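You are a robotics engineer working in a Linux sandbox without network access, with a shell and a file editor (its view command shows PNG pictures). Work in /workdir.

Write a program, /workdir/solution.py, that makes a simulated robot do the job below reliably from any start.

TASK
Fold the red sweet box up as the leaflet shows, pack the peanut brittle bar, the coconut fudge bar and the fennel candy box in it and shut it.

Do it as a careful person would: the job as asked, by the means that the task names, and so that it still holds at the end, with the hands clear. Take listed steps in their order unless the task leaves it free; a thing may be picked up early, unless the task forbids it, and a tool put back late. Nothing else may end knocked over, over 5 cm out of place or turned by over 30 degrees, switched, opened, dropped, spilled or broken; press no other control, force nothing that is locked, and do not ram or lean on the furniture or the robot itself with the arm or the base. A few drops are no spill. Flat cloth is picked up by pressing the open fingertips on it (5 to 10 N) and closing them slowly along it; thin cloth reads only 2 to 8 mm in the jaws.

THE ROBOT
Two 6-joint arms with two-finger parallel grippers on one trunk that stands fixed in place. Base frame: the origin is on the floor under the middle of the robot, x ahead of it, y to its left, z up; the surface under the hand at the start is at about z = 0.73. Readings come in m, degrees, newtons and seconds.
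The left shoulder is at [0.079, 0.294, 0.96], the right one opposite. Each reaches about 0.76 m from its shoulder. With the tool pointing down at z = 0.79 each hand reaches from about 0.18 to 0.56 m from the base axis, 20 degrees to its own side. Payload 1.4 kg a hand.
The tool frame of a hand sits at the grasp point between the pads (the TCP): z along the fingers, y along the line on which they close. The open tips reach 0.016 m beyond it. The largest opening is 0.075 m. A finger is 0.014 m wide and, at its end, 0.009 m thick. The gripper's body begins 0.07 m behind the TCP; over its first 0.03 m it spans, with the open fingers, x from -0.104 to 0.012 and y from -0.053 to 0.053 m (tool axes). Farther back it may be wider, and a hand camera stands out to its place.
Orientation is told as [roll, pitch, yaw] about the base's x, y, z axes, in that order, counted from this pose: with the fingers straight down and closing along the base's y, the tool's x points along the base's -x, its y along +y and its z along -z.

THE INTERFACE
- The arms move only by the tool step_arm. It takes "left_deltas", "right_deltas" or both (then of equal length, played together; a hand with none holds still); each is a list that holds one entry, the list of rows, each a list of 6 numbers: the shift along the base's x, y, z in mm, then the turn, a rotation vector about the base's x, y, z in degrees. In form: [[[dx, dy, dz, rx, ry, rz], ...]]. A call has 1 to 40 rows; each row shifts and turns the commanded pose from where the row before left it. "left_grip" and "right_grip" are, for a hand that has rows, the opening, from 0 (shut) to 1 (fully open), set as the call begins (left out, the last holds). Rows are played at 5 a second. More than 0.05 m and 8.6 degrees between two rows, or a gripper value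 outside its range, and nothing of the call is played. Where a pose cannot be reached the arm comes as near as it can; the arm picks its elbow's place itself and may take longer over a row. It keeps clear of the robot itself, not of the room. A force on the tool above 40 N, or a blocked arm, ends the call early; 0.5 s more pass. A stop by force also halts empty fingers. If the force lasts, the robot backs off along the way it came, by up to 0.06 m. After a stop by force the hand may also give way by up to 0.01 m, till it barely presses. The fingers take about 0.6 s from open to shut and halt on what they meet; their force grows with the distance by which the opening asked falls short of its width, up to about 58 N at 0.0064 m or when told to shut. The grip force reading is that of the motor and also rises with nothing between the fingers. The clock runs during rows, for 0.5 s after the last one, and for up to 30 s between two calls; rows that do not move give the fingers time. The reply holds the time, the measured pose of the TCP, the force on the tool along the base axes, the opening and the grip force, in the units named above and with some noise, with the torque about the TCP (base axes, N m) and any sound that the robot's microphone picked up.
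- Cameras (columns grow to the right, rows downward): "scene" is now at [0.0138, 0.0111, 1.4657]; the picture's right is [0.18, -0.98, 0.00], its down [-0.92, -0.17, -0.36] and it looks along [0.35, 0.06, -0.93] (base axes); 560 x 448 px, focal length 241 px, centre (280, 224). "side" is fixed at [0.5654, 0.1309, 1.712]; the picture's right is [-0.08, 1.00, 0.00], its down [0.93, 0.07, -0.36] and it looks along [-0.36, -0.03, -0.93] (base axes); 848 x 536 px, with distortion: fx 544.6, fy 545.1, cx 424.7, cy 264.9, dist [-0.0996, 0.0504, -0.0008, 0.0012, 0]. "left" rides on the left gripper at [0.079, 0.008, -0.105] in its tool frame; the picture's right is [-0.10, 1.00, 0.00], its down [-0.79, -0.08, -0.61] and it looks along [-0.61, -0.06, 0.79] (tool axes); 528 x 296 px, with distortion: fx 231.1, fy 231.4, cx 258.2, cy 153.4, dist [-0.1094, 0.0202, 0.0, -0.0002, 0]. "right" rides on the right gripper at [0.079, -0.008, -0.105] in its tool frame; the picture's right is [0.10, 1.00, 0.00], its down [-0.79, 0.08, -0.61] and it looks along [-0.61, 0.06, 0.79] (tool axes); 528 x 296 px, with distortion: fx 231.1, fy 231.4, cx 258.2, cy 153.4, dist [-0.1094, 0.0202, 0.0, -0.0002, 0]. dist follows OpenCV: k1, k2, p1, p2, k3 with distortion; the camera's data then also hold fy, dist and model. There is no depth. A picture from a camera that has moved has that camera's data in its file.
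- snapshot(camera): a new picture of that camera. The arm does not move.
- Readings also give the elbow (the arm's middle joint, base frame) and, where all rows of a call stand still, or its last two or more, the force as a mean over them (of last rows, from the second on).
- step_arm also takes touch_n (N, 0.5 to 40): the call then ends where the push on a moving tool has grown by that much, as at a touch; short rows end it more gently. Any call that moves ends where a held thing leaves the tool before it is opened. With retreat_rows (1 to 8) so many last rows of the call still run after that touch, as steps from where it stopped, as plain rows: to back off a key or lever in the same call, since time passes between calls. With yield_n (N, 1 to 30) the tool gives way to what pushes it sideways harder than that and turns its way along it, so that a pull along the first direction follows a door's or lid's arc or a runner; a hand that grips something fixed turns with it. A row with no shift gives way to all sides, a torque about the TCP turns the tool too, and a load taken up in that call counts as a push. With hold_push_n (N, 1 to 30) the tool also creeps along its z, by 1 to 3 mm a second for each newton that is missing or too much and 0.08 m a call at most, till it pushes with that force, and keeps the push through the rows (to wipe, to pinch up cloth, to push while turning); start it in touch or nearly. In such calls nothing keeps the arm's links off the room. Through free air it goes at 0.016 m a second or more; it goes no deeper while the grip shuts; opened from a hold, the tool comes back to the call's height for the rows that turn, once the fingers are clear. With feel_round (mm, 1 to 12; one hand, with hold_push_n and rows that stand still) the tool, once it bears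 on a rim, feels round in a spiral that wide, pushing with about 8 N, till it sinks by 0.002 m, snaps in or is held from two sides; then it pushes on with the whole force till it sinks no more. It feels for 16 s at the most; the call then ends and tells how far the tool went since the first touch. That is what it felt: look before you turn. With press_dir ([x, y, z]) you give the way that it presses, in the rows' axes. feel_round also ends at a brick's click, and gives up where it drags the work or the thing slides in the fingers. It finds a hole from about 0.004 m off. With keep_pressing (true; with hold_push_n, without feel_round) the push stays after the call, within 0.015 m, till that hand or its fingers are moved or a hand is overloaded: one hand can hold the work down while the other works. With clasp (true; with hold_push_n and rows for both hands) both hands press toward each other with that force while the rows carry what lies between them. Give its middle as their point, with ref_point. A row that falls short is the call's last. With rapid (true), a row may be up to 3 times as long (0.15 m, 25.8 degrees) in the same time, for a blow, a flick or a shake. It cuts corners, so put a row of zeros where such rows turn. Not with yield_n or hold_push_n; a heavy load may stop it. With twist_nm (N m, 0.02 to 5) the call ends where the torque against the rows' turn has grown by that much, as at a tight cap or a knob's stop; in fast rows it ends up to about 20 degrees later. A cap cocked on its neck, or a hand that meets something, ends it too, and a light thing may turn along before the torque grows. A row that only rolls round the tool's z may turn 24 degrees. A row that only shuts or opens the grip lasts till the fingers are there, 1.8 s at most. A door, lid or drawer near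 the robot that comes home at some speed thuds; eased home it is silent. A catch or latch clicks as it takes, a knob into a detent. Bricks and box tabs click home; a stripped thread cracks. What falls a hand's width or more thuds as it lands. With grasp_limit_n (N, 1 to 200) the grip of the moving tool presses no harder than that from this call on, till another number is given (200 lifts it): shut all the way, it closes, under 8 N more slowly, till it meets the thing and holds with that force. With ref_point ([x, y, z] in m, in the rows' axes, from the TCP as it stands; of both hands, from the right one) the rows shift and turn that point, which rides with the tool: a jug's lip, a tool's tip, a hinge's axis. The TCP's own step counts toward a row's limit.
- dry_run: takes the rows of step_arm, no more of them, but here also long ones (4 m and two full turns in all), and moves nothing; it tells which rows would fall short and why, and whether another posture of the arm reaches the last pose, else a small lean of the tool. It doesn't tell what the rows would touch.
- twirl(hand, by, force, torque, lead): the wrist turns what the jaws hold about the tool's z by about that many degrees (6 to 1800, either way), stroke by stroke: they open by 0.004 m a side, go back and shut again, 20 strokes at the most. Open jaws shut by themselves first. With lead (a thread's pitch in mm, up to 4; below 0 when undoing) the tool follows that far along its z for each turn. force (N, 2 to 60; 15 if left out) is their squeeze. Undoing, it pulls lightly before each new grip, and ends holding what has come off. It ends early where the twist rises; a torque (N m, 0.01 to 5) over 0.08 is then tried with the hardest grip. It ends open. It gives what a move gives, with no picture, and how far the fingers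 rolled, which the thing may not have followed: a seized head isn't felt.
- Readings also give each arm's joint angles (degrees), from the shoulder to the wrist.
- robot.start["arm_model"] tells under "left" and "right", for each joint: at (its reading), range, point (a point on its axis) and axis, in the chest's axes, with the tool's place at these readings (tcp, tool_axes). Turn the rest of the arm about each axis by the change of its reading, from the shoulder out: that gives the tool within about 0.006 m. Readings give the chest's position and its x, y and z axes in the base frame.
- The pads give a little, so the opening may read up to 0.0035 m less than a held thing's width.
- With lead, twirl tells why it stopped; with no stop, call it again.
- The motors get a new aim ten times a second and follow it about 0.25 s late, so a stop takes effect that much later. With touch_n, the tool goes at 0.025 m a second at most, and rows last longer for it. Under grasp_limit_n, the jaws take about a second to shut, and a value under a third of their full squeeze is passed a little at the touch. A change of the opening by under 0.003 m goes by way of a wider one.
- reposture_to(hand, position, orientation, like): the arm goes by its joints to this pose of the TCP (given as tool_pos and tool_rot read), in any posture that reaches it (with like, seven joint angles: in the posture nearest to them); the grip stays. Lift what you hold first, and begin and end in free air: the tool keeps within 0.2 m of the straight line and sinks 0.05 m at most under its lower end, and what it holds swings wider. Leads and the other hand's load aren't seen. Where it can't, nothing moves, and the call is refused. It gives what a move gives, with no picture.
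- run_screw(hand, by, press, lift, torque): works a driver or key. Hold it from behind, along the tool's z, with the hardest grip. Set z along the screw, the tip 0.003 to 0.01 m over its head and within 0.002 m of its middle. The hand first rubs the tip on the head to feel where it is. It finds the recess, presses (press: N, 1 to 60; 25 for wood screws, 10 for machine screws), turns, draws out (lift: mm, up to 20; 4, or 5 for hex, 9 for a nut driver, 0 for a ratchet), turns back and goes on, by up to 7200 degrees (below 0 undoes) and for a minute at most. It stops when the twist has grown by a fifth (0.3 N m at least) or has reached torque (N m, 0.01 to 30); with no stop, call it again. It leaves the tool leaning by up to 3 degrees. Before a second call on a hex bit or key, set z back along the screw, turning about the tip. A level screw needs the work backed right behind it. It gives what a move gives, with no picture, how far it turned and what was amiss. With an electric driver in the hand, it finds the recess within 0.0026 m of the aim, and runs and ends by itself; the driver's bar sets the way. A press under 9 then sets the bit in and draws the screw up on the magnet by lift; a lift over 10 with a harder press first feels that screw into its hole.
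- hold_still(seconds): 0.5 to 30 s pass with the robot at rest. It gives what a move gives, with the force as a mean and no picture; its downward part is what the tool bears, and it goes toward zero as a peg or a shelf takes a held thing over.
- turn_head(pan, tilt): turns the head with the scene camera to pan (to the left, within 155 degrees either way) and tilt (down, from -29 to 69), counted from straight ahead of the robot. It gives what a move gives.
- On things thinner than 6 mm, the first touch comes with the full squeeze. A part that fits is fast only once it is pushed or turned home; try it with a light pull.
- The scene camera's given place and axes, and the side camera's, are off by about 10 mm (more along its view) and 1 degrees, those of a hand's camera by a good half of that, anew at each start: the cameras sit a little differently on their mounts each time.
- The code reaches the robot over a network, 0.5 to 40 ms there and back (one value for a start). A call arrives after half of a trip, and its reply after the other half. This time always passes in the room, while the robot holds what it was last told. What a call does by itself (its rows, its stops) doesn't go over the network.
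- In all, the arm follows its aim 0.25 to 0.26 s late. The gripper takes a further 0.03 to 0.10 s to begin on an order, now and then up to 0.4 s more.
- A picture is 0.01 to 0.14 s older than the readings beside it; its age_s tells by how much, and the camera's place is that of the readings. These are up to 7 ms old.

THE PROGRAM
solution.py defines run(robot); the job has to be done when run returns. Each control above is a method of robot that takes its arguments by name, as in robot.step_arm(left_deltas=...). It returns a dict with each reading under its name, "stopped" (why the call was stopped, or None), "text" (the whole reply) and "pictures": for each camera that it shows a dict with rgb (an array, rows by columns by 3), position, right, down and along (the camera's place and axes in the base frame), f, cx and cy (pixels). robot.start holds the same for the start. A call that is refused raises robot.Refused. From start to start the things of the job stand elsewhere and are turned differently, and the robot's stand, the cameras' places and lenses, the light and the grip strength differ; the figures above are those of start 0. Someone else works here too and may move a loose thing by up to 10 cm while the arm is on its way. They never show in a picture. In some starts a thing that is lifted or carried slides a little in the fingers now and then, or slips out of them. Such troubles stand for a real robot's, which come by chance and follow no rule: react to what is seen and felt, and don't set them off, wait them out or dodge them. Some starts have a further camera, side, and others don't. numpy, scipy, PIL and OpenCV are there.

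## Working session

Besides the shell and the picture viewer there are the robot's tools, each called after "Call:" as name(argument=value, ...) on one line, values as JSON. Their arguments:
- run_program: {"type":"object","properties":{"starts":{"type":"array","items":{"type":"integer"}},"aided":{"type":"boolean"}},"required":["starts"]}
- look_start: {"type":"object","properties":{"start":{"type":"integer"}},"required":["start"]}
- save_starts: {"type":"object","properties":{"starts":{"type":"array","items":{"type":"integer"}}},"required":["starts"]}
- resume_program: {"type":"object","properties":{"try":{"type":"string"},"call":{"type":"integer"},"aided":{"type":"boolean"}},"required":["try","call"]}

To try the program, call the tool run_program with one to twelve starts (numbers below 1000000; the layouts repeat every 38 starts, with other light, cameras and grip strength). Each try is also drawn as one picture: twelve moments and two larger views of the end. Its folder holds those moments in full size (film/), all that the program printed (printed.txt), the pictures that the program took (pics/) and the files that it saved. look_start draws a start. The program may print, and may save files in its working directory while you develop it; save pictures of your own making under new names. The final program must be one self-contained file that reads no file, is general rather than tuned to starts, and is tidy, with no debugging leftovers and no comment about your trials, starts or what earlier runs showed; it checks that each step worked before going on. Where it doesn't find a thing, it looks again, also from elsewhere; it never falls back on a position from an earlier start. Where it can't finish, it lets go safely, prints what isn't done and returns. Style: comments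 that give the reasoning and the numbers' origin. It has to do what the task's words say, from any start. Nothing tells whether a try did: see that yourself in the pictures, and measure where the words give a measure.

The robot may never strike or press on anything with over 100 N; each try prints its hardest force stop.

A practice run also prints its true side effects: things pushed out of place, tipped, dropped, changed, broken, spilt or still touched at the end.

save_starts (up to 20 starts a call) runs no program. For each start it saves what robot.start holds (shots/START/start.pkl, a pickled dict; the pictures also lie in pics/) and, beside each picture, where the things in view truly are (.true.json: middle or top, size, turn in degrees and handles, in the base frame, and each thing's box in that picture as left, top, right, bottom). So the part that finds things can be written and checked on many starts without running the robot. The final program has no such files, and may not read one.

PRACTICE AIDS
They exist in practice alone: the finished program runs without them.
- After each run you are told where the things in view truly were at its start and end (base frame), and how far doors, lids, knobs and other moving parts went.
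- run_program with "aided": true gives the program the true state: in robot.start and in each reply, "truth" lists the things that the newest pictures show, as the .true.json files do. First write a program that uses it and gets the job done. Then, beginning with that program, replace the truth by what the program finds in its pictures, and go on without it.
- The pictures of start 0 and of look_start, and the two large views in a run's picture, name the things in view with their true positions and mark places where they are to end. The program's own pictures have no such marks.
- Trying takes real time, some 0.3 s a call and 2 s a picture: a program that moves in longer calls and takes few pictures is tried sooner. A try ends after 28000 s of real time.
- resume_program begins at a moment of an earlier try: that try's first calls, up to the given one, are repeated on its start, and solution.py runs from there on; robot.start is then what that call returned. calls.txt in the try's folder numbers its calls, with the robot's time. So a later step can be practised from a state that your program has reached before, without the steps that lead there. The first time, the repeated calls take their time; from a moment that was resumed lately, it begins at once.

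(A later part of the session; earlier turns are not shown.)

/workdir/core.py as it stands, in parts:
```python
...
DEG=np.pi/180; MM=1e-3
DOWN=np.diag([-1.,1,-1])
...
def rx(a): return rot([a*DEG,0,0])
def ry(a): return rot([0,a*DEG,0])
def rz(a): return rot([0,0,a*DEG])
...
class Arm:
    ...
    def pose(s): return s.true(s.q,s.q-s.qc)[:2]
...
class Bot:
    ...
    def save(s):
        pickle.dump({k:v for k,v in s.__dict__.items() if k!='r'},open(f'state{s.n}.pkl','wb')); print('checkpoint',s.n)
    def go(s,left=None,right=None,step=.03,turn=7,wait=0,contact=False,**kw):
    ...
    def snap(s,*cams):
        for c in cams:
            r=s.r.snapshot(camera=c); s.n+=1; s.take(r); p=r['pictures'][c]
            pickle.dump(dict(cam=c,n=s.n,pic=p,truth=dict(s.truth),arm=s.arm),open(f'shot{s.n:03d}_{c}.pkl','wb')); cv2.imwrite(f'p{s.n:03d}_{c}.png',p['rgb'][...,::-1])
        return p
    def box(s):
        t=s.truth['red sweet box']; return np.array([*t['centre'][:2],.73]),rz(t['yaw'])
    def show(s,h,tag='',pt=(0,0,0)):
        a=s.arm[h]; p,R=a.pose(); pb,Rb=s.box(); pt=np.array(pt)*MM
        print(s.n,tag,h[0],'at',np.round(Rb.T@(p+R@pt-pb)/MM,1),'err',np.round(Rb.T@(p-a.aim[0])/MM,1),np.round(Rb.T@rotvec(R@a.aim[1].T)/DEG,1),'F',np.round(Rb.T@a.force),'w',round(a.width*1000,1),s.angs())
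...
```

Call:
run_program(starts=[6], aided=true)

```text
start 6: the program ran to its end; ended at 25 s after 18 calls; force stops 0; side effects: none; picture: runs/013_start6/film.png
truly, at the start (base frame, m): red sweet box middle [0.402, -0.125, 0.731], turned -92.0 degrees; peanut brittle bar middle [0.309, 0.16, 0.738], turned -101.0 degrees; red sweet box inside top [0.406, -0.125, 0.733], turned -92.0 degrees; coconut fudge bar middle [0.414, 0.204, 0.738], turned -159.0 degrees; fennel candy box middle [0.538, 0.208, 0.739], turned 126.0 degrees; red sweet box front wall middle [0.311, -0.121, 0.731], turned to 0.0 degrees (shut 90.0, open 0.0); red sweet box left inner wall middle [0.41, 0.072, 0.731], turned to 0.0 degrees (shut 90.0, open 0.0); red sweet box right front ear middle [0.308, -0.237, 0.731], turned to -0.0 degrees (shut 90.0, open 0.0); red sweet box left wall top middle [0.408, 0.037, 0.731], turned to 0.0 degrees (shut 90.0, open 0.0); red sweet box left front ear middle [0.316, -0.005, 0.731], turned to -0.0 degrees (shut 90.0, open 0.0); red sweet box left outer wall middle [0.407, 0.001, 0.731], turned to -0.0 degrees (shut 90.0, open 0.0); red sweet box right outer wall middle [0.398, -0.251, 0.731], turned to -0.0 degrees (shut 90.0, open 0.0); red sweet box right wall top middle [0.396, -0.286, 0.731], turned to 0.0 degrees (shut 90.0, open 0.0); red sweet box back wall middle [0.494, -0.128, 0.731], turned to -0.0 degrees (shut 90.0, open 0.0); red sweet box right inner wall middle [0.395, -0.322, 0.731], turned to 0.0 degrees (shut 90.0, open 0.0); red sweet box right back ear middle [0.488, -0.244, 0.731], turned to 0.0 degrees (shut 90.0, open 0.0)
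truly, at the end (base frame, m): red sweet box middle [0.402, -0.125, 0.732], turned -92.0 degrees; peanut brittle bar middle [0.309, 0.16, 0.738], turned -101.0 degrees; red sweet box inside top [0.406, -0.126, 0.733], turned -92.0 degrees; coconut fudge bar middle [0.414, 0.204, 0.738], turned -159.0 degrees; fennel candy box middle [0.538, 0.208, 0.739], turned 126.0 degrees; red sweet box right inner wall middle [0.394, -0.322, 0.732], turned to -0.3 degrees (shut 90.0, open 0.0); red sweet box right wall top middle [0.396, -0.287, 0.732], turned to 0.8 degrees (shut 90.0, open 0.0); red sweet box right outer wall middle [0.397, -0.251, 0.732], turned to -0.0 degrees (shut 90.0, open 0.0); red sweet box right back ear middle [0.487, -0.245, 0.732], turned to 0.0 degrees (shut 90.0, open 0.0); red sweet box right front ear middle [0.307, -0.238, 0.732], turned to 0.0 degrees (shut 90.0, open 0.0); pointed lamp finial middle [0.365, -0.485, 0.762], turned -90.0 degrees; short lamp stem middle [0.48, -0.485, 0.777], turned -90.0 degrees; red sweet box right lid wing middle [0.58, -0.238, 0.732], turned to 0.1 degrees (shut 90.0, open 0.0); red sweet box back wall middle [0.493, -0.129, 0.732], turned to -0.0 degrees (shut 90.0, open 0.0); red sweet box front wall middle [0.311, -0.122, 0.732], turned to 0.0 degrees (shut 90.0, open 0.0); red sweet box lid middle [0.583, -0.132, 0.732], turned to 0.0 degrees (shut 90.0, open 0.0)
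truly, parts that move: red sweet box front wall turns from 90 (shut) to 0 (open) degrees: 0 at the start, 0 to 0 on the way, 0 at the end; red sweet box left inner wall turns from 90 (shut) to 0 (open) degrees: 0 at the start, 0 to 0 on the way, 0 at the end; red sweet box right front ear turns from 90 (shut) to 0 (open) degrees: -0 at the start, -0 to -0 on the way, 0 at the end; red sweet box left wall top turns from 90 (shut) to 0 (open) degrees: 0 at the start, 0 to 0 on the way, 0 at the end; red sweet box left front ear turns from 90 (shut) to 0 (open) degrees: -0 at the start, -0 to -0 on the way, -0 at the end; red sweet box left outer wall turns from 90 (shut) to 0 (open) degrees: -0 at the start, -0 to -0 on the way, -0 at the end; red sweet box right outer wall turns from 90 (shut) to 0 (open) degrees: -0 at the start, -0.1 to -0 on the way, -0 at the end; red sweet box right wall top turns from 90 (shut) to 0 (open) degrees: 0 at the start, 0 to 10.6 on the way, 0.8 at the end
2  r at [235.9  -1.9   3.6] err [ 0.9 -1.6 -1.4] [-0.2 -0.1 -0.4] F [ 0. -0.  2.] w 74.7  box [0.402, -0.125, 0.731] -92.0 0
3  r at [236.1  -2.4   0.6] err [ 0.9 -2.   6.3] [-0.4 -0.4 -0.5] F [-0. -2.  8.] w 74.6  box [0.402, -0.125, 0.731] -92.0 0
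4  r at [229.5  -0.6   0.7] err [ 8.9 -0.4  5.5] [-0.3 -1.9 -0.2] F [2. 2. 2.] w 74.7  box [0.402, -0.125, 0.731] -92.0 0
checkpoint 4
6  r at [229.4  -0.4   0.5] err [ 2.1 -0.2 17.8] [-0.2 -1.  -0.2] F [ 1.  0. 12.] w 74.6  box [0.402, -0.125, 0.731] -92.0 0
6  r at [149.4  -0.2   3.3] err [ 2.1 -0.2 17.8] [-0.2 -1.  -0.2] F [ 1.  0. 12.] w 74.6  box [0.402, -0.125, 0.731] -92.0 0
7  r at [228.5  -0.5   0.4] err [ 2.2 -0.2 17.8] [-0.2 -1.  -0.3] F [ 2. -3. 12.] w 73.0  box [0.402, -0.125, 0.731] -92.0 0
6.2
checkpoint 7
8 0 r at [228.8  -0.6   1.7] err [ 3.2 -0.3 17.2] [-0.3  0.8 -0.3] F [ 3.  1. 12.] w 72.8 rwt=1 box [0.402, -0.125, 0.731] -92.0 0
9 3 r at [228.7  -0.4   7. ] err [ 3.1 -0.2 18. ] [-0.1  0.1 -0.3] F [2. 2. 7.] w 72.7 riw=3 rwt=3 box [0.402, -0.125, 0.731] -92.0 0
10 6 r at [228.3  -0.8  10.7] err [ 3.2 -0.5 17.6] [-0.3  0.1 -0.3] F [ 3. -1.  8.] w 72.5 riw=4 rwt=5 box [0.402, -0.125, 0.731] -92.0 0
11 10 r at [227.1  -0.7  16.6] err [ 3.  -0.5 18. ] [-0.4 -0.3 -0.3] F [ 3. -1.  8.] w 72.1 riw=7 rwt=7 box [0.402, -0.125, 0.731] -92.0 0
12 15 r at [225.   -0.4  23.7] err [ 2.7 -0.1 18.6] [-0.7 -0.4 -0.3] F [ 2. -4. 12.] w 71.8 riw=10 rwt=11 box [0.402, -0.125, 0.731] -92.0 0
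13 20 r at [207.5   1.8  23.1] err [ 0.4  1.8 15.6] [-0.6 -0.6  0.3] F [ 0. -2.  9.] w 48.0  box [0.402, -0.127, 0.731] -92.0 0
checkpoint 15
16  r at [189.6   2.6  35.1] err [11.6  2.7 21.1] [-0.6 -3.8  0.7] F [ 2. -2. 11.] w 74.3 rwt=1 box [0.402, -0.128, 0.732] -92.0 0
17  r at [195.4   1.9  98.6] err [-0.1  1.9  2.6] [0.2 0.1 0.2] F [ 0. -1. -1.] w 75.0 rwt=1 box [0.402, -0.125, 0.732] -92.0 0
18  r at [195.4   1.9  98.6] err [-0.1  1.9  2.6] [0.2 0.1 0.2] F [ 0. -1. -1.] w 75.0 rwt=1 box [0.402, -0.125, 0.732] -92.0 0
```

```bash
cd /workdir; cat > solution.py <<'E'
import sys; sys.path.insert(0,'/workdir')
from core import *
def run(robot):
    b=Bot(robot,'/workdir/runs/013_start6/state4.pkl')
    pb,Rb=b.box()
    def T(P,R,pt): R=Rb@R; return pb+Rb@np.array(P)*MM-R@np.array(pt)*MM,R
    D=rz(90)@DOWN   # tool y along box -x, gusset towards +y
    A=(0,-37.5,16); B=(0,37.5+5,16); r=b.arm['right']
    b.go(right=T((227,0,-28),ry(3)@D,A),step=.004,turn=1,contact=True); b.show('right','',A); b.show('right','',B)
    b.go(right=r.aim,contact=True,right_grip=0,grasp_limit_n=10,wait=3); b.show('right','',(0,-r.width*500,16)); print(r.squeeze)
    b.save()
    for a in (0,3,6,10,15,20,25,30,35,40,45,50):
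        if r.width<.05: break
        b.go(right=T((148,0,-25),ry(-a)@D,(0,r.width*500+5,16)),turn=2,contact=True); b.show('right',a,(0,-r.width*500,16)); print(r.squeeze,[b.truth['right '+k]['now'] for k in ('outer wall','wall top','inner wall')])
        if a in(20,40): b.snap('side','right')
    b.save()
    b.go(right=r.aim,contact=True,right_grip=1,wait=3); b.show('right')
    b.go(right=T((153,0,80),ry(0)@D,B)); b.show('right'); b.snap('side');b.show('right')
E
```

```text
(no output)
```

Call:
resume_program(try="runs/013_start6", call=4, aided=true)

```text
start 6: the program ran to its end; ended at 35 s after 21 calls; force stops 0; side effects: none; picture: runs/014_start6/film.png
truly, at the start (base frame, m): red sweet box middle [0.402, -0.125, 0.731], turned -92.0 degrees; peanut brittle bar middle [0.309, 0.16, 0.738], turned -101.0 degrees; red sweet box inside top [0.406, -0.125, 0.733], turned -92.0 degrees; coconut fudge bar middle [0.414, 0.204, 0.738], turned -159.0 degrees; fennel candy box middle [0.538, 0.208, 0.739], turned 126.0 degrees; red sweet box front wall middle [0.311, -0.121, 0.731], turned to 0.0 degrees (shut 90.0, open 0.0); red sweet box left inner wall middle [0.41, 0.072, 0.731], turned to 0.0 degrees (shut 90.0, open 0.0); red sweet box right front ear middle [0.308, -0.237, 0.731], turned to -0.0 degrees (shut 90.0, open 0.0); red sweet box left wall top middle [0.408, 0.037, 0.731], turned to 0.0 degrees (shut 90.0, open 0.0); red sweet box left front ear middle [0.316, -0.005, 0.731], turned to -0.0 degrees (shut 90.0, open 0.0); red sweet box left outer wall middle [0.407, 0.001, 0.731], turned to -0.0 degrees (shut 90.0, open 0.0); red sweet box right outer wall middle [0.398, -0.251, 0.731], turned to -0.0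 degrees (shut 90.0, open 0.0); red sweet box right wall top middle [0.396, -0.286, 0.731], turned to 0.0 degrees (shut 90.0, open 0.0); red sweet box back wall middle [0.494, -0.128, 0.731], turned to -0.0 degrees (shut 90.0, open 0.0); red sweet box right inner wall middle [0.395, -0.322, 0.731], turned to 0.0 degrees (shut 90.0, open 0.0); red sweet box right back ear middle [0.488, -0.244, 0.731], turned to 0.0 degrees (shut 90.0, open 0.0)
truly, at the end (base frame, m): red sweet box middle [0.4, -0.119, 0.731], turned -92.0 degrees; peanut brittle bar middle [0.309, 0.16, 0.738], turned -101.0 degrees; red sweet box inside top [0.404, -0.12, 0.733], turned -92.0 degrees; coconut fudge bar middle [0.414, 0.204, 0.738], turned -159.0 degrees; fennel candy box middle [0.538, 0.208, 0.739], turned 126.0 degrees; red sweet box right inner wall middle [0.395, -0.315, 0.742], turned to 19.2 degrees (shut 90.0, open 0.0); red sweet box right wall top middle [0.396, -0.281, 0.732], turned to -1.0 degrees (shut 90.0, open 0.0); red sweet box right outer wall middle [0.397, -0.245, 0.732], turned to 0.1 degrees (shut 90.0, open 0.0); red sweet box right back ear middle [0.487, -0.238, 0.732], turned to 0.0 degrees (shut 90.0, open 0.0); red sweet box right front ear middle [0.307, -0.233, 0.732], turned to 0.0 degrees (shut 90.0, open 0.0); pointed lamp finial middle [0.365, -0.485, 0.762], turned -90.0 degrees; short lamp stem middle [0.48, -0.485, 0.777], turned -90.0 degrees; red sweet box right lid wing middle [0.579, -0.23, 0.732], turned to 0.0 degrees (shut 90.0, open 0.0); red sweet box back wall middle [0.492, -0.122, 0.732], turned to 0.0 degrees (shut 90.0, open 0.0); red sweet box front wall middle [0.309, -0.117, 0.732], turned to 0.0 degrees (shut 90.0, open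 0.0); red sweet box left inner wall middle [0.406, 0.078, 0.732], turned to -0.0 degrees (shut 90.0, open 0.0)
truly, parts that move: red sweet box front wall turns from 90 (shut) to 0 (open) degrees: 0 at the start, 0 to 0 on the way, 0 at the end; red sweet box left inner wall turns from 90 (shut) to 0 (open) degrees: 0 at the start, 0 to 0 on the way, -0 at the end; red sweet box right front ear turns from 90 (shut) to 0 (open) degrees: -0 at the start, -0 to -0 on the way, 0 at the end; red sweet box left wall top turns from 90 (shut) to 0 (open) degrees: 0 at the start, 0 to 0 on the way, 0 at the end; red sweet box left front ear turns from 90 (shut) to 0 (open) degrees: -0 at the start, -0 to -0 on the way, -0 at the end; red sweet box left outer wall turns from 90 (shut) to 0 (open) degrees: -0 at the start, -0 to -0 on the way, -0 at the end; red sweet box right outer wall turns from 90 (shut) to 0 (open) degrees: -0 at the start, -0.1 to 0.1 on the way, 0.1 at the end; red sweet box right wall top turns from 90 (shut) to 0 (open) degrees: 0 at the start, -1.1 to 14.7 on the way, -1 at the end
[ 4.  0. 19.] w 72.9 rwt=1 box [0.402, -0.125, 0.731] -92.0 0
7.6 [-0.1, 1.0, -0.1]
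8 3 r at [228.4  -0.9   6.5] err [ 2.8 -0.6 27.7] [-0.6  0.4 -0.2] F [ 2.  1. 14.] w 72.8 riw=2 rwt=3 box [0.402, -0.125, 0.731] -92.0 0
6.7 [-0.1, 2.9, 2.5]
9 6 r at [228.2  -1.3  10.4] err [ 2.9 -1.  27.5] [-0.8  0.3 -0.3] F [ 4. -6. 12.] w 72.7 riw=4 rwt=4 box [0.402, -0.125, 0.731] -92.0 0
5.8 [-0.1, 4.5, 4.4]
10 10 r at [227.4  -0.9  15.9] err [ 3.2 -0.6 27.6] [-0.9  0.3 -0.3] F [ 2. -4. 13.] w 72.3 riw=7 rwt=7 box [0.402, -0.125, 0.731] -92.0 0
8.1 [-0.1, 6.8, 7.1]
11 15 r at [225.3  -0.6  23. ] err [ 2.8 -0.2 27.9] [-1.1 -0.2 -0.4] F [ 1. -3. 16.] w 71.9 riw=10 rwt=10 box [0.402, -0.125, 0.731] -92.0 0
6.7 [-0.1, 9.9, 10.2]
12 20 r at [222.8  -0.7  29.9] err [ 2.8 -0.4 28.6] [-1.  -0.2 -0.4] F [ 0. -3. 17.] w 71.2 riw=14 rwt=13 box [0.402, -0.125, 0.731] -92.0 0
8.3 [-0.1, 12.8, 13.5]
15 25 r at [218.6  -0.3  36.8] err [ 2.4 -0.3 29.2] [-0.9 -1.2 -0.1] F [ 1. -2. 15.] w 69.3 riw=19 rwt=15 box [0.402, -0.125, 0.731] -92.0 0
7.0 [-0.1, 14.7, 18.6]
16 30 r at [214.   -0.2  43.1] err [ 3.7 -0.3 30.1] [-1.1 -2.2  0.1] F [-1. -3. 15.] w 67.1 riw=26 rwt=14 box [0.402, -0.126, 0.732] -92.0 0
5.5 [-0.1, 14.3, 25.7]
17 35 r at [211.3  -2.4  46.9] err [ 7.6 -0.5 30.1] [-1.6 -3.1  0.9] F [ 2. -5. 13.] w 62.2 riw=32 rwt=13 box [0.401, -0.126, 0.732] -91.0 0
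4.6 [-0.1, 13.3, 31.7]
18 40 r at [208.2  -0.8  49.1] err [11.1 -0.5 30. ] [-1.9 -4.3  1.6] F [ 1. -4. 11.] w 57.5 riw=40 rwt=9 box [0.4, -0.125, 0.732] -91.0 0
7.7 [-0.1, 8.6, 40.2]
21 45 r at [204.2  -0.4  51.5] err [12.8 -0.6 31.5] [-2.3 -5.4  2.2] F [ 2. -4. 11.] w 52.0 riw=48 rwt=5 box [0.4, -0.123, 0.732] -91.0 0
8.6 [-0.1, 5.0, 47.9]
NOTE 22 {'stopped in row 3 (right hand)': 'the held thing left the tool; the commanded pose is now the measured one'}
STOPPED 22 stopped in row 3 (right hand): the held thing left the tool; the commanded pose is now the measured one
22 50 r at [195.5  -1.7  44.2] err [0. 0. 0.] [0. 0. 0.] F [-3.  4. -2.] w 40.3 riw=20 rwt=-1 box [0.4, -0.124, 0.732] -91.0 0
0.1 [0.0, -0.8, 19.5]
checkpoint 22
23  r at [177.7  -1.6  50.6] err [ 6.9  1.7 13.4] [-0.8 -2.7  1.2] F [ 3. -2.  4.] w 74.2 riw=19 rwt=-1 box [0.4, -0.124, 0.731] -91.0 0
24  r at [201.5   4.5  96.9] err [0.1 2.3 0.9] [-0.2  1.6 -1.8] F [-0. -0. -2.] w 74.7 riw=19 rwt=-1 box [0.4, -0.119, 0.731] -92.0 0
25  r at [201.5   4.5  96.9] err [0.1 2.3 0.9] [-0.2  1.6 -1.8] F [-0. -0. -2.] w 74.7 riw=19 rwt=-1 box [0.4, -0.119, 0.731] -92.0 0
```

```bash
cd /workdir
cat > solution.py <<'E'
import sys; sys.path.insert(0,'/workdir')
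from core import *
def run(robot):
    b=Bot(robot); C=pickle.load(open('/workdir/v/cal18.pkl','rb'))
    for h,a in b.arm.items(): a.cal=C[3,h]; a.aim=a.pose()
    pb,Rb=b.box()
    def T(P,R,pt): R=Rb@R; return pb+Rb@np.array(P)*MM-R@np.array(pt)*MM,R
    D=rz(90)@DOWN   # tool y along box -x, gusset towards +y
    E=rz(180)@DOWN  # tool y along box -y, gusset towards -x
    A=(0,37.5,16); B=(0,-37.5-5,16); r=b.arm['right']; X=60
    b.go(right=T((X,-127,30),rx(6)@E,A),left=T((-70,35,30),rx(0)@ry(-25)@D,(0,0,16)),left_grip=0); b.go(right=T((X,-127,5),rx(6)@E,A),step=.008); b.show('right','',A)
    b.go(right=T((X,-127,-5),rx(6)@E,A),step=.006,contact=True); b.show('right','',A)
    b.go(right=T((X,-125,-28),rx(3)@E,A),step=.004,turn=1,contact=True); b.show('right','',A); b.show('right','',B)
    b.go(right=r.aim,contact=True,right_grip=0,grasp_limit_n=10,wait=3); b.show('right','',(0,r.width*500,16)); print(r.squeeze)
    y=-124+r.width*1000+5
    for a in (0,6,12,18,24,30):
        if r.width<.04: break
        b.go(right=T((X,y,-25),rx(-a)@E,(0,-r.width*500-5,16)),turn=2,contact=True); b.show('right',a,(0,r.width*500,16))
    b.go(right=T((X,y,3),rx(-30)@E,(0,-r.width*500-5,16)),contact=True);  b.show('right')
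    b.go(right=r.aim,contact=True,right_grip=1,wait=3); b.show('right')
    b.go(right=T((X,-135,40),rx(0)@E,A)); b.show('right'); b.snap('side');b.show('right'); b.save()
E
```

```text
(no output)
```

Call:
run_program(starts=[3], aided=true)

```text
start 3: the program ran to its end; ended at 26 s after 15 calls; force stops 0; side effects: none; picture: runs/015_start3/film.png
truly, at the start (base frame, m): red sweet box middle [0.414, -0.085, 0.731], turned -94.0 degrees; peanut brittle bar middle [0.222, 0.152, 0.738], turned 72.0 degrees; red sweet box inside top [0.418, -0.085, 0.733], turned -94.0 degrees; coconut fudge bar middle [0.377, 0.342, 0.738], turned -89.0 degrees; fennel candy box middle [0.375, 0.215, 0.739], turned -135.0 degrees; red sweet box front wall middle [0.323, -0.079, 0.731], turned to 0.0 degrees (shut 90.0, open 0.0); red sweet box right front ear middle [0.316, -0.195, 0.731], turned to -0.0 degrees (shut 90.0, open 0.0); red sweet box left front ear middle [0.332, 0.037, 0.731], turned to -0.0 degrees (shut 90.0, open 0.0); red sweet box right outer wall middle [0.405, -0.211, 0.731], turned to -0.0 degrees (shut 90.0, open 0.0); red sweet box left outer wall middle [0.422, 0.041, 0.731], turned to -0.0 degrees (shut 90.0, open 0.0); red sweet box right wall top middle [0.403, -0.246, 0.731], turned to 0.0 degrees (shut 90.0, open 0.0); red sweet box back wall middle [0.505, -0.091, 0.731], turned to -0.0 degrees (shut 90.0, open 0.0); red sweet box left wall top middle [0.425, 0.077, 0.731], turned to 0.0 degrees (shut 90.0, open 0.0); red sweet box right inner wall middle [0.4, -0.282, 0.731], turned to 0.0 degrees (shut 90.0, open 0.0); red sweet box right back ear middle [0.496, -0.207, 0.731], turned to 0.0 degrees (shut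 90.0, open 0.0); red sweet box left back ear middle [0.512, 0.025, 0.731], turned to 0.0 degrees (shut 90.0, open 0.0)
truly, at the end (base frame, m): red sweet box middle [0.414, -0.085, 0.732], turned -94.0 degrees; peanut brittle bar middle [0.222, 0.152, 0.738], turned 72.0 degrees; red sweet box inside top [0.418, -0.086, 0.733], turned -94.0 degrees; coconut fudge bar middle [0.377, 0.342, 0.738], turned -89.0 degrees; fennel candy box middle [0.375, 0.215, 0.739], turned -135.0 degrees; red sweet box front wall middle [0.323, -0.079, 0.735], turned to 6.6 degrees (shut 90.0, open 0.0); red sweet box right front ear middle [0.316, -0.195, 0.735], turned to 0.0 degrees (shut 90.0, open 0.0); red sweet box left outer wall middle [0.423, 0.04, 0.732], turned to 0.1 degrees (shut 90.0, open 0.0); red sweet box left back ear middle [0.512, 0.024, 0.732], turned to 0.0 degrees (shut 90.0, open 0.0); red sweet box back wall middle [0.505, -0.092, 0.732], turned to 0.0 degrees (shut 90.0, open 0.0); red sweet box left wall top middle [0.426, 0.076, 0.732], turned to -0.0 degrees (shut 90.0, open 0.0); red sweet box right outer wall middle [0.405, -0.211, 0.732], turned to 0.2 degrees (shut 90.0, open 0.0); red sweet box left inner wall middle [0.428, 0.111, 0.732], turned to -0.0 degrees (shut 90.0, open 0.0); red sweet box left front ear middle [0.333, 0.037, 0.735], turned to 0.0 degrees (shut 90.0, open 0.0); red sweet box right wall top middle [0.402, -0.247, 0.732], turned to -0.0 degrees (shut 90.0, open 0.0); red sweet box left lid wing middle [0.603, 0.007, 0.732], turned to 0.0 degrees (shut 90.0, open 0.0)
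truly, parts that move: red sweet box front wall turns from 90 (shut) to 0 (open) degrees: 0 at the start, 0 to 22.7 on the way, 6.6 at the end; red sweet box right front ear turns from 90 (shut) to 0 (open) degrees: -0 at the start, -0 to -0 on the way, 0 at the end; red sweet box left front ear turns from 90 (shut) to 0 (open) degrees: -0 at the start, -0 to -0 on the way, 0 at the end; red sweet box right outer wall turns from 90 (shut) to 0 (open) degrees: -0 at the start, -0 to 0.2 on the way, 0.2 at the end; red sweet box left outer wall turns from 90 (shut) to 0 (open) degrees: -0 at the start, -0 to 0.1 on the way, 0.1 at the end; red sweet box right wall top turns from 90 (shut) to 0 (open) degrees: 0 at the start, 0 to 0 on the way, -0 at the end; red sweet box back wall turns from 90 (shut) to 0 (open) degrees: -0 at the start, -0 to -0 on the way, 0 at the end; red sweet box left wall top turns from 90 (shut) to 0 (open) degrees: 0 at the start, 0 to 0 on the way, -0 at the end
2  r at [  60.7 -129.     3. ] err [ 0.2 -2.  -2.1] [-0.1 -0.2  0.7] F [ 1. -0.  2.] w 75.0  box [0.414, -0.085, 0.731] -94.0 0
3  r at [  61.4 -130.5    1.3] err [ 0.8 -3.3  6. ] [-0.4 -0.5  0.8] F [ 3. -1. 10.] w 74.9  box [0.414, -0.085, 0.731] -94.0 0
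4  r at [  62.5 -130.3    0.6] err [ 1.6 -4.9 27.7] [-1.4 -1.7  0.6] F [ 3. -6. 25.] w 75.0  box [0.414, -0.085, 0.731] -94.0 0
4  r at [ 61.6 -50.3   2.8] err [ 1.6 -4.9 27.7] [-1.4 -1.7  0.6] F [ 3. -6. 25.] w 75.0  box [0.414, -0.085, 0.731] -94.0 0
5  r at [  62.2 -123.6    0.5] err [ 1.3 -2.1 27.5] [-1.3 -2.   0.5] F [ 1. -6. 25.] w 67.2  box [0.414, -0.085, 0.732] -94.0 0
7.0
6 0 r at [  62.1 -123.3    1.7] err [ 1.   0.6 27.1] [ 0.7 -2.9  0.5] F [ 0. -8. 20.] w 67.3 fw=1 box [0.414, -0.085, 0.731] -94.0 0
7 6 r at [  61.6 -122.4    9.3] err [ 0.7  0.1 27. ] [ 0.2 -2.3  0.5] F [-1. -5. 18.] w 64.9 fw=8 box [0.414, -0.085, 0.731] -94.0 0
8 12 r at [  61.6 -120.8   16.9] err [ 0.8 -0.8 27.2] [-0.2 -2.1  0.8] F [ 2. -6. 17.] w 64.6 fw=15 box [0.414, -0.085, 0.731] -94.0 0
9 18 r at [  61.4 -118.5   23.6] err [ 0.6 -0.5 27.1] [ 0.1 -1.8  1. ] F [ 0. -6. 16.] w 64.5 fw=21 box [0.414, -0.085, 0.731] -94.0 0
10 24 r at [  61.5 -117.4   24.8] err [ 0.8 -2.4 24.7] [ 5.1 -1.7  1. ] F [-0. -5. 14.] w 64.4 fw=23 box [0.414, -0.085, 0.731] -94.0 0
11 30 r at [  61.5 -117.    24.4] err [ 0.8 -5.4 22. ] [11.7 -1.6  0.9] F [-1. -4. 15.] w 64.3 fw=23 box [0.414, -0.085, 0.731] -94.0 0
12  r at [ 59.3 -79.   33.7] err [-0.7 -3.  -1.7] [11.8  0.1  0.3] F [-2.  4. -2.] w 53.0 fw=7 box [0.414, -0.085, 0.731] -94.0 0
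13  r at [ 59.6 -78.8  33.3] err [-0.4 -2.8 -2.1] [11.8  0.2  0.1] F [-1.  1. -1.] w 74.9 fw=7 box [0.414, -0.085, 0.731] -94.0 0
14  r at [  57.3 -100.7   50.8] err [-2.7 -3.2 -5.2] [12.  -0.4  0.3] F [-2.  2.  0.] w 74.9 fw=7 box [0.414, -0.085, 0.732] -94.0 0
15  r at [  57.3 -100.7   50.8] err [-2.7 -3.2 -5.2] [12.  -0.4  0.3] F [-2.  2.  0.] w 74.9 fw=7 box [0.414, -0.085, 0.732] -94.0 0
checkpoint 15
```

```bash
cd /workdir; cat > solution.py <<'E'
import sys; sys.path.insert(0,'/workdir')
from core import *
def run(robot):
    b=Bot(robot,'/workdir/runs/015_start3/state15.pkl')
    pb,Rb=b.box()
    def T(P,R,pt): R=Rb@R; return pb+Rb@np.array(P)*MM-R@np.array(pt)*MM,R
    D=rz(90)@DOWN; E=rx(12)@rz(180)@DOWN
    A=(0,37.5,16); r=b.arm['right']; X=70; r.aim=r.pose()
    b.go(right=[T((X,-132,50),E,A),T((X,-132,10),E,A)],left=T((-70,35,-15),rx(0)@ry(-25)@D,(0,0,16)),step=.015); b.show('right','',A); b.show('left','',(0,0,16))
    b.go(right=[T((X,-130,0),E,A),T((X,-118,1),E,A)],step=.005,contact=True); b.show('right','',A)
    for a in (20,35,50):
        b.go(right=T((X,-59-60*np.cos(a*DEG),65*np.sin(a*DEG)-5-.2*a),E,A),step=.005,contact=True); b.show('right',a,A)
    def arc(a,r=45): return T((X,-60.5-r*np.cos(a*DEG),2+r*np.sin(a*DEG)+max(0,a-90)*.02),E,A)
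    last=60
    for a in (70,90,110,130,150,170,185):
        b.go(right=[arc(t) for t in np.arange(last,a+1,5)],step=.008,contact=True); b.show('right',a,A)
        if a==150: b.snap('side')
        last=a*.45-15; b.go(right=[arc(t) for t in np.arange(a,last,-10)]+[arc(last)],step=.01,contact=True); b.show('right',a,A)
    for i in range(3): b.go(right=r.aim,contact=True,wait=25); b.show('right')
    b.snap('side'); b.save()
E
```

```text
(no output)
```

Call:
resume_program(try="runs/015_start3", call=15, aided=true)

```text
start 3: the program ran to its end; ended at 100 s after 24 calls; force stops 0; side effects: sweet box is still touched; picture: runs/016_start3/film.png
truly, at the start (base frame, m): red sweet box middle [0.414, -0.085, 0.731], turned -94.0 degrees; peanut brittle bar middle [0.222, 0.152, 0.738], turned 72.0 degrees; red sweet box inside top [0.418, -0.085, 0.733], turned -94.0 degrees; coconut fudge bar middle [0.377, 0.342, 0.738], turned -89.0 degrees; fennel candy box middle [0.375, 0.215, 0.739], turned -135.0 degrees; red sweet box front wall middle [0.323, -0.079, 0.731], turned to 0.0 degrees (shut 90.0, open 0.0); red sweet box right front ear middle [0.316, -0.195, 0.731], turned to -0.0 degrees (shut 90.0, open 0.0); red sweet box left front ear middle [0.332, 0.037, 0.731], turned to -0.0 degrees (shut 90.0, open 0.0); red sweet box right outer wall middle [0.405, -0.211, 0.731], turned to -0.0 degrees (shut 90.0, open 0.0); red sweet box left outer wall middle [0.422, 0.041, 0.731], turned to -0.0 degrees (shut 90.0, open 0.0); red sweet box right wall top middle [0.403, -0.246, 0.731], turned to 0.0 degrees (shut 90.0, open 0.0); red sweet box back wall middle [0.505, -0.091, 0.731], turned to -0.0 degrees (shut 90.0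, open 0.0); red sweet box left wall top middle [0.425, 0.077, 0.731], turned to 0.0 degrees (shut 90.0, open 0.0); red sweet box right inner wall middle [0.4, -0.282, 0.731], turned to 0.0 degrees (shut 90.0, open 0.0); red sweet box right back ear middle [0.496, -0.207, 0.731], turned to 0.0 degrees (shut 90.0, open 0.0); red sweet box left back ear middle [0.512, 0.025, 0.731], turned to 0.0 degrees (shut 90.0, open 0.0)
truly, at the end (base frame, m): red sweet box middle [0.419, -0.09, 0.731], turned -91.0 degrees; peanut brittle bar middle [0.222, 0.152, 0.738], turned 72.0 degrees; red sweet box inside top [0.423, -0.09, 0.733], turned -91.0 degrees; coconut fudge bar middle [0.377, 0.342, 0.738], turned -89.0 degrees; fennel candy box middle [0.375, 0.215, 0.739], turned -135.0 degrees; red sweet box left outer wall middle [0.422, 0.036, 0.732], turned to 0.1 degrees (shut 90.0, open 0.0); red sweet box left back ear middle [0.512, 0.025, 0.732], turned to 0.1 degrees (shut 90.0, open 0.0); red sweet box right front ear middle [0.327, -0.204, 0.735], turned to 0.0 degrees (shut 90.0, open 0.0); red sweet box front wall middle [0.328, -0.088, 0.735], turned to 5.6 degrees (shut 90.0, open 0.0); red sweet box left wall top middle [0.422, 0.072, 0.732], turned to -0.0 degrees (shut 90.0, open 0.0); red sweet box back wall middle [0.511, -0.091, 0.731], turned to 0.0 degrees (shut 90.0, open 0.0); red sweet box right outer wall middle [0.417, -0.215, 0.732], turned to 0.0 degrees (shut 90.0, open 0.0); red sweet box left inner wall middle [0.423, 0.108, 0.732], turned to -0.0 degrees (shut 90.0, open 0.0); red sweet box right wall top middle [0.417, -0.251, 0.732], turned to -0.0 degrees (shut 90.0, open 0.0); red sweet box left front ear middle [0.331, 0.028, 0.735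], turned to -0.0 degrees (shut 90.0, open 0.0); red sweet box left lid wing middle [0.603, 0.013, 0.732], turned to 0.0 degrees (shut 90.0, open 0.0)
truly, parts that move: red sweet box front wall turns from 90 (shut) to 0 (open) degrees: 0 at the start, 0 to 23.1 on the way, 5.6 at the end; red sweet box right front ear turns from 90 (shut) to 0 (open) degrees: -0 at the start, -0 to -0 on the way, 0 at the end; red sweet box left front ear turns from 90 (shut) to 0 (open) degrees: -0 at the start, -0 to -0 on the way, -0 at the end; red sweet box right outer wall turns from 90 (shut) to 0 (open) degrees: -0 at the start, -0 to 0.4 on the way, 0 at the end; red sweet box left outer wall turns from 90 (shut) to 0 (open) degrees: -0 at the start, -0 to 0.1 on the way, 0.1 at the end; red sweet box right wall top turns from 90 (shut) to 0 (open) degrees: 0 at the start, 0 to 0 on the way, -0 at the end; red sweet box back wall turns from 90 (shut) to 0 (open) degrees: -0 at the start, -0 to -0 on the way, 0 at the end; red sweet box left wall top turns from 90 (shut) to 0 (open) degrees: 0 at the start, 0 to 0 on the way, -0 at the end
err [  4.9 -12.9  -9.9] [ 9.  -1.2  0.6] F [ 1. -2. -3.] w 75.0 fw=11 box [0.415, -0.087, 0.732] -93.0 0
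20 50 r at [  59.5 -105.7   25. ] err [-1.8 -4.5 -4. ] [10.7 -0.4  0.5] F [-3.  1. -3.] w 75.0 fw=9 box [0.419, -0.089, 0.731] -91.0 0
21 70 r at [ 61.1 -82.   31.4] err [-1.2 -2.9 -6.7] [11.6 -0.7 -0.1] F [ 2. -3.  0.] w 75.0 fw=9 box [0.419, -0.089, 0.731] -91.0 0
22 70 r at [  57.4 -105.2    7.4] err [-3.9  0.8 -0.4] [13.3 -1.2  0.4] F [ 1. -0.  7.] w 74.7  box [0.419, -0.089, 0.731] -91.0 0
23 90 r at [ 62.2 -69.3  34.8] err [-1.  -2.9 -5.7] [11.8 -1.   0.1] F [ 1. -2.  1.] w 75.0 fw=6 box [0.419, -0.089, 0.731] -91.0 0
24 90 r at [  59.4 -106.3   10.1] err [-2.1 -2.5 -4.6] [12.4 -1.2  0.6] F [0. 0. 4.] w 74.9 fw=3 box [0.419, -0.089, 0.731] -91.0 0
25 110 r at [ 63.7 -51.6  32.5] err [-0.5 -3.5 -5.8] [11.6 -1.   0. ] F [ 2. -2.  1.] w 75.0 fw=6 box [0.419, -0.089, 0.731] -91.0 0
26 110 r at [  59.5 -105.    14.1] err [-2.  -4.4 -6.9] [11.9 -1.3  0.1] F [1. 1. 1.] w 75.0 fw=6 box [0.419, -0.089, 0.731] -91.0 0
27 130 r at [ 64.1 -37.7  24.2] err [-0.7 -2.6 -7. ] [11.7 -0.8  0.1] F [ 1. -2.  1.] w 75.0 fw=6 box [0.419, -0.089, 0.731] -91.0 0
28 130 r at [ 58.8 -99.   22.8] err [-2.9 -3.1 -3.5] [12.5 -0.7  0.5] F [-1.  2.  1.] w 75.0 fw=6 box [0.419, -0.089, 0.731] -91.0 0
29 150 r at [ 65.4 -27.2  13.6] err [ 0.1 -1.9 -6.6] [11.9 -1.1 -0. ] F [ 2. -4.  2.] w 75.0 fw=6 box [0.419, -0.089, 0.731] -91.0 0
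31 150 r at [ 59.  -93.8  27.2] err [-3.  -3.  -3.9] [12.4 -0.8  0.5] F [-2.  3. -0.] w 75.0 fw=6 box [0.419, -0.089, 0.731] -91.0 0
32 170 r at [ 65.  -23.1   6.2] err [-0.6 -3.4 -0.7] [11.9 -1.1  0. ] F [ 2. -6.  7.] w 75.0 fw=6 box [0.419, -0.089, 0.731] -91.0 0
33 170 r at [ 60.7 -88.6  29.7] err [-1.5 -3.6 -5.4] [12.1 -1.   0.2] F [-3.  3. -2.] w 75.0 fw=6 box [0.419, -0.089, 0.731] -91.0 0
34 185 r at [ 64.9 -23.2   4.8] err [-0.8 -4.4  8.4] [11.6 -1.   0.2] F [ 2. -8. 16.] w 74.9 fw=6 box [0.419, -0.089, 0.731] -91.0 0
35 185 r at [ 60.9 -83.6  32.2] err [-1.6 -3.5 -5.1] [12.1 -0.9  0.2] F [-2.  3. -1.] w 75.0 fw=6 box [0.419, -0.089, 0.731] -91.0 0
36  r at [ 62.2 -56.3  62.1] err [-1.5 -3.8 -5.1] [12.1 -0.9  0.3] F [-1.  2. -2.] w 75.0 fw=6 box [0.419, -0.089, 0.731] -91.0 0
37  r at [ 62.1 -56.6  62.2] err [-1.6 -4.1 -5. ] [12.1 -0.9  0.3] F [-0.  2. -1.] w 75.0 fw=6 box [0.419, -0.089, 0.731] -91.0 0
38  r at [ 61.3 -56.9  62.2] err [-1.4 -4.4 -5.1] [12.1 -0.9  0.3] F [-1.  2. -1.] w 75.0 fw=6 box [0.419, -0.09, 0.731] -91.0 0
checkpoint 39
```

```bash
cd /workdir; cat runs/016*/printed.txt | head -12
```

```text
16  r at [  70.  -128.6    4.3] err [-0.5 -3.4  0.9] [12.4 -0.7  0.4] F [ 1. -3. 11.] w 74.9 fw=7 box [0.413, -0.085, 0.731] -94.0 0
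16  l at [-69.5  34.6   6.2] err [ 0.2 -1.1 21. ] [-1.2 -1.5  0. ] F [-3. -7.  7.] w 0.0 fw=7 box [0.413, -0.085, 0.731] -94.0 0
17  r at [  72.1 -127.4    3.4] err [  0.5 -14.8   7.7] [ 9.7 -2.1  1.3] F [  1. -10.  23.] w 75.0 fw=7 box [0.413, -0.085, 0.731] -94.0 0
18 20 r at [  72.2 -127.3    3.9] err [  1.2 -16.5  -4.9] [ 8. -1.  1.] F [-1. -5.  2.] w 75.0 fw=7 box [0.413, -0.085, 0.731] -94.0 0
19 35 r at [  71.9 -119.3   10.5] err [  4.9 -12.9  -9.9] [ 9.  -1.2  0.6] F [ 1. -2. -3.] w 75.0 fw=11 box [0.415, -0.087, 0.732] -93.0 0
20 50 r at [  59.5 -105.7   25. ] err [-1.8 -4.5 -4. ] [10.7 -0.4  0.5] F [-3.  1. -3.] w 75.0 fw=9 box [0.419, -0.089, 0.731] -91.0 0
21 70 r at [ 61.1 -82.   31.4] err [-1.2 -2.9 -6.7] [11.6 -0.7 -0.1] F [ 2. -3.  0.] w 75.0 fw=9 box [0.419, -0.089, 0.731] -91.0 0
22 70 r at [  57.4 -105.2    7.4] err [-3.9  0.8 -0.4] [13.3 -1.2  0.4] F [ 1. -0.  7.] w 74.7  box [0.419, -0.089, 0.731] -91.0 0
23 90 r at [ 62.2 -69.3  34.8] err [-1.  -2.9 -5.7] [11.8 -1.   0.1] F [ 1. -2.  1.] w 75.0 fw=6 box [0.419, -0.089, 0.731] -91.0 0
24 90 r at [  59.4 -106.3   10.1] err [-2.1 -2.5 -4.6] [12.4 -1.2  0.6] F [0. 0. 4.] w 74.9 fw=3 box [0.419, -0.089, 0.731] -91.0 0
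25 110 r at [ 63.7 -51.6  32.5] err [-0.5 -3.5 -5.8] [11.6 -1.   0. ] F [ 2. -2.  1.] w 75.0 fw=6 box [0.419, -0.089, 0.731] -91.0 0
26 110 r at [  59.5 -105.    14.1] err [-2.  -4.4 -6.9] [11.9 -1.3  0.1] F [1. 1. 1.] w 75.0 fw=6 box [0.419, -0.089, 0.731] -91.0 0
```

```bash
cd /workdir; cat runs/015*/calls.txt | cut -c1-260; cat runs/015*/printed.txt | head -3; cat > solution.py <<'E'
def run(robot):
    print(robot.start['text'][:1500])
    print({k:v for k,v in robot.start.items() if k not in('text','truth','pictures','arm_model')})
E
```

```text
1 3.5 s step_arm
2 4.9 s step_arm
3 5.9 s step_arm
4 7.9 s step_arm
5 14.1 s step_arm
6 15.0 s step_arm
7 17.0 s step_arm
8 18.1 s step_arm
9 19.3 s step_arm
10 20.7 s step_arm
11 21.9 s step_arm
12 23.1 s step_arm
13 24.5 s step_arm
14 26.3 s step_arm
15 26.4 s snapshot
2  r at [  60.7 -129.     3. ] err [ 0.2 -2.  -2.1] [-0.1 -0.2  0.7] F [ 1. -0.  2.] w 75.0  box [0.414, -0.085, 0.731] -94.0 0
3  r at [  61.4 -130.5    1.3] err [ 0.8 -3.3  6. ] [-0.4 -0.5  0.8] F [ 3. -1. 10.] w 74.9  box [0.414, -0.085, 0.731] -94.0 0
4  r at [  62.5 -130.3    0.6] err [ 1.6 -4.9 27.7] [-1.4 -1.7  0.6] F [ 3. -6. 25.] w 75.0  box [0.414, -0.085, 0.731] -94.0 0
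```

Call:
resume_program(try="runs/015_start3", call=11)

```text
start 3: the program ran to its end; ended at 22 s after 0 calls; force stops 0; side effects: sweet box is still touched; sweet box front is still touched; picture: runs/017_start3/film.png
truly, at the start (base frame, m): red sweet box middle [0.414, -0.085, 0.731], turned -94.0 degrees; peanut brittle bar middle [0.222, 0.152, 0.738], turned 72.0 degrees; red sweet box inside top [0.418, -0.085, 0.733], turned -94.0 degrees; coconut fudge bar middle [0.377, 0.342, 0.738], turned -89.0 degrees; fennel candy box middle [0.375, 0.215, 0.739], turned -135.0 degrees; red sweet box front wall middle [0.323, -0.079, 0.731], turned to 0.0 degrees (shut 90.0, open 0.0); red sweet box right front ear middle [0.316, -0.195, 0.731], turned to -0.0 degrees (shut 90.0, open 0.0); red sweet box left front ear middle [0.332, 0.037, 0.731], turned to -0.0 degrees (shut 90.0, open 0.0); red sweet box right outer wall middle [0.405, -0.211, 0.731], turned to -0.0 degrees (shut 90.0, open 0.0); red sweet box left outer wall middle [0.422, 0.041, 0.731], turned to -0.0 degrees (shut 90.0, open 0.0); red sweet box right wall top middle [0.403, -0.246, 0.731], turned to 0.0 degrees (shut 90.0, open 0.0); red sweet box back wall middle [0.505, -0.091, 0.731], turned to -0.0 degrees (shut 90.0, open 0.0); red sweet box left wall top middle [0.425, 0.077, 0.731], turned to 0.0 degrees (shut 90.0, open 0.0); red sweet box right inner wall middle [0.4, -0.282, 0.731], turned to 0.0 degrees (shut 90.0, open 0.0); red sweet box right back ear middle [0.496, -0.207, 0.731], turned to 0.0 degrees (shut 90.0, open 0.0); red sweet box left back ear middle [0.512, 0.025, 0.731], turned to 0.0 degrees (shut 90.0, open 0.0)
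truly, at the end (base frame, m): red sweet box middle [0.413, -0.085, 0.731], turned -94.0 degrees; peanut brittle bar middle [0.222, 0.152, 0.738], turned 72.0 degrees; red sweet box inside top [0.417, -0.085, 0.733], turned -94.0 degrees; coconut fudge bar middle [0.377, 0.342, 0.738], turned -89.0 degrees; fennel candy box middle [0.375, 0.215, 0.739], turned -135.0 degrees; red sweet box right front ear middle [0.317, -0.195, 0.744], turned to 0.0 degrees (shut 90.0, open 0.0); red sweet box front wall middle [0.324, -0.079, 0.744], turned to 23.1 degrees (shut 90.0, open 0.0); red sweet box left outer wall middle [0.422, 0.041, 0.732], turned to 0.1 degrees (shut 90.0, open 0.0); red sweet box left back ear middle [0.511, 0.024, 0.732], turned to -0.0 degrees (shut 90.0, open 0.0); red sweet box back wall middle [0.504, -0.092, 0.732], turned to -0.0 degrees (shut 90.0, open 0.0); red sweet box left wall top middle [0.424, 0.076, 0.732], turned to -0.0 degrees (shut 90.0, open 0.0); red sweet box right outer wall middle [0.404, -0.211, 0.732], turned to 0.4 degrees (shut 90.0, open 0.0); red sweet box right wall top middle [0.401, -0.246, 0.732], turned to -0.0 degrees (shut 90.0, open 0.0); red sweet box left inner wall middle [0.427, 0.112, 0.732], turned to -0.0 degrees (shut 90.0, open 0.0); red sweet box left front ear middle [0.334, 0.037, 0.744], turned to 0.0 degrees (shut 90.0, open 0.0); red sweet box left lid wing middle [0.602, 0.008, 0.732], turned to -0.0 degrees (shut 90.0, open 0.0)
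truly, parts that move: red sweet box front wall turns from 90 (shut) to 0 (open) degrees: 0 at the start, 0 to 23.1 on the way, 23.1 at the end; red sweet box right front ear turns from 90 (shut) to 0 (open) degrees: -0 at the start, -0 to -0 on the way, 0 at the end; red sweet box left front ear turns from 90 (shut) to 0 (open) degrees: -0 at the start, -0 to -0 on the way, 0 at the end; red sweet box right outer wall turns from 90 (shut) to 0 (open) degrees: -0 at the start, -0 to 0.4 on the way, 0.4 at the end; red sweet box left outer wall turns from 90 (shut) to 0 (open) degrees: -0 at the start, -0 to 0.1 on the way, 0.1 at the end; red sweet box right wall top turns from 90 (shut) to 0 (open) degrees: 0 at the start, 0 to 0 on the way, -0 at the end; red sweet box back wall turns from 90 (shut) to 0 (open) degrees: -0 at the start, -0 to -0 on the way, -0 at the end; red sweet box left wall top turns from 90 (shut) to 0 (open) degrees: 0 at the start, 0 to 0 on the way, -0 at the end
clock: 21.9
left_tool_pos: [0.4559, -0.0251, 0.778]
left_tool_rot: [-24.9, -1.6, 0.2]
left_force: [-3.0, 1.5, 0.6]
left_torque: [0.04, -0.03, -0.03]
left_gripper_width: 0.0
left_finger_force: 45.5
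left_joint angles: [30.4, 60.4, 0.0, 63.8, 41.1, 69.6, 32.8]
left_elbow: [0.2749, 0.1743, 1.0932]
right_tool_pos: [0.3224, -0.1329, 0.7565]
right_tool_rot: [18.0, 0.2, 85.6]
right_force: [-4.5, 0.0, 14.1]
right_torque: [-0.06, -0.67, 0.19]
right_gripper_width: 0.0645
right_finger_force: 9.3
right_joint angles: [33.2, 44.4, 0.0, 99.6, 50.6, 79.3, -53.8]
right_elbow: [0.2277, -0.1871, 1.149]
right joints allow a turn about the tool's z of: [0.0, -60.0]
chest position: [-0.0002, 0.0001, 0.9598]
chest axes: [[1.0, 0.0, 0.0002], [0.0, 1.0, -0.0001], [-0.0002, 0.0001, 1.0]]
{'stopped': None, 'clock': 21.9, 'left_tool_pos': [0.4559, -0.0251, 0.778], 'left_tool_rot': [-24.9, -1.6, 0.2], 'left_force': [-3.0, 1.5, 0.6], 'left_torque': [0.04, -0.03, -0.03], 'left_gripper_width': 0.0, 'left_finger_force': 45.5, 'left_joint angles': [30.4, 60.4, 0.0, 63.8, 41.1, 69.6, 32.8], 'left_elbow': [0.2749, 0.1743, 1.0932], 'right_tool_pos': [0.3224, -0.1329, 0.7565], 'right_tool_rot': [18.0, 0.2, 85.6], 'right_force': [-4.5, 0.0, 14.1], 'right_torque': [-0.06, -0.67, 0.19], 'right_gripper_width': 0.0645, 'right_finger_force': 9.3, 'right_joint angles': [33.2, 44.4, 0.0, 99.6, 50.6, 79.3, -53.8], 'right_elbow': [0.2277, -0.1871, 1.149], "right joints allow a turn about the tool's z of": [0.0, -60.0], 'chest position': [-0.0002, 0.0001, 0.9598], 'chest axes': [[1.0, 0.0, 0.0002], [0.0, 1.0, -0.0001], [-0.0002, 0.0001, 1.0]]}
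```

```bash
cd /workdir
cat > solution.py <<'E'
import sys; sys.path.insert(0,'/workdir')
from core import *
def run(robot):
    b=Bot(robot); C=pickle.load(open('/workdir/v/cal18.pkl','rb'))
    for h,a in b.arm.items(): a.cal=C[3,h]; a.aim=a.pose()
    pb,Rb=b.box()
    def T(P,R,pt): R=Rb@R; return pb+Rb@np.array(P)*MM-R@np.array(pt)*MM,R
    D=rz(90)@DOWN   # tool y along box -x, gusset towards +y
    A=(0,-37.5,16); B=(0,37.5+5,16); r=b.arm['right']; Y=-85
    b.go(right=T((149,Y,30),ry(6)@D,A),left=T((-75,-90,30),ry(-35)@D,(0,0,16)),left_grip=0); b.go(right=T((149,Y,5),ry(6)@D,A),step=.008); b.show('right','',A)
    b.go(right=T((149,Y,-5),ry(6)@D,A),left=T((-75,-90,-15),ry(-35)@D,(0,0,16)),step=.006,contact=True); b.show('right','',A)
    b.go(right=T((147,Y,-25),ry(3)@D,A),step=.004,turn=1,contact=True); b.show('right','',A); b.show('right','',B)
    b.go(right=r.aim,contact=True,right_grip=0,grasp_limit_n=10,wait=3); b.show('right','',(0,-r.width*500,16)); print(r.squeeze)
    x=145.3-r.width*1000-5
    for a in (0,8,16,24,30):
        if r.width<.04: break
        b.go(right=T((x,Y,-22),ry(-a)@D,(0,r.width*500+5,16)),turn=2,contact=True); b.show('right',a,(0,-r.width*500,16))
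    b.go(right=T((x,Y,0),ry(-30)@D,(0,r.width*500+5,16)),contact=True);  b.show('right')
    b.go(right=r.aim,contact=True,right_grip=1,wait=3); b.show('right')
    E=ry(12)@D
    b.go(right=[T((160,Y,50),E,A),T((160,Y,4),E,A)],step=.015); b.show('right'); b.snap('side');b.show('right'); b.save()
    b.go(right=T((138,Y,3),E,A),step=.005,contact=True); b.show('right','',A)
    for a in (20,35,50):
        b.go(right=T((90+50*np.cos(a*DEG),Y,55*np.sin(a*DEG)-6-.2*a),E,A),step=.005,contact=True); b.show('right',a,A)
    def arc(a,r=38): return T((91.4+r*np.cos(a*DEG),Y,2+r*np.sin(a*DEG)+max(0,a-90)*.02),E,A)
    last=60
    for a in (70,90,110,130,150,170,185):
        b.go(right=[arc(t) for t in np.arange(last,a+1,5)],step=.008,contact=True); b.show('right',a,A)
        if a==150: b.snap('side')
        last=a*.45-15; b.go(right=[arc(t) for t in np.arange(a,last,-10)]+[arc(last)],step=.01,contact=True); b.show('right',a,A)
    for i in range(3): b.go(right=r.aim,contact=True,wait=25); b.show('right')
    b.snap('side'); b.save()
E
```

```text
(no output)
```

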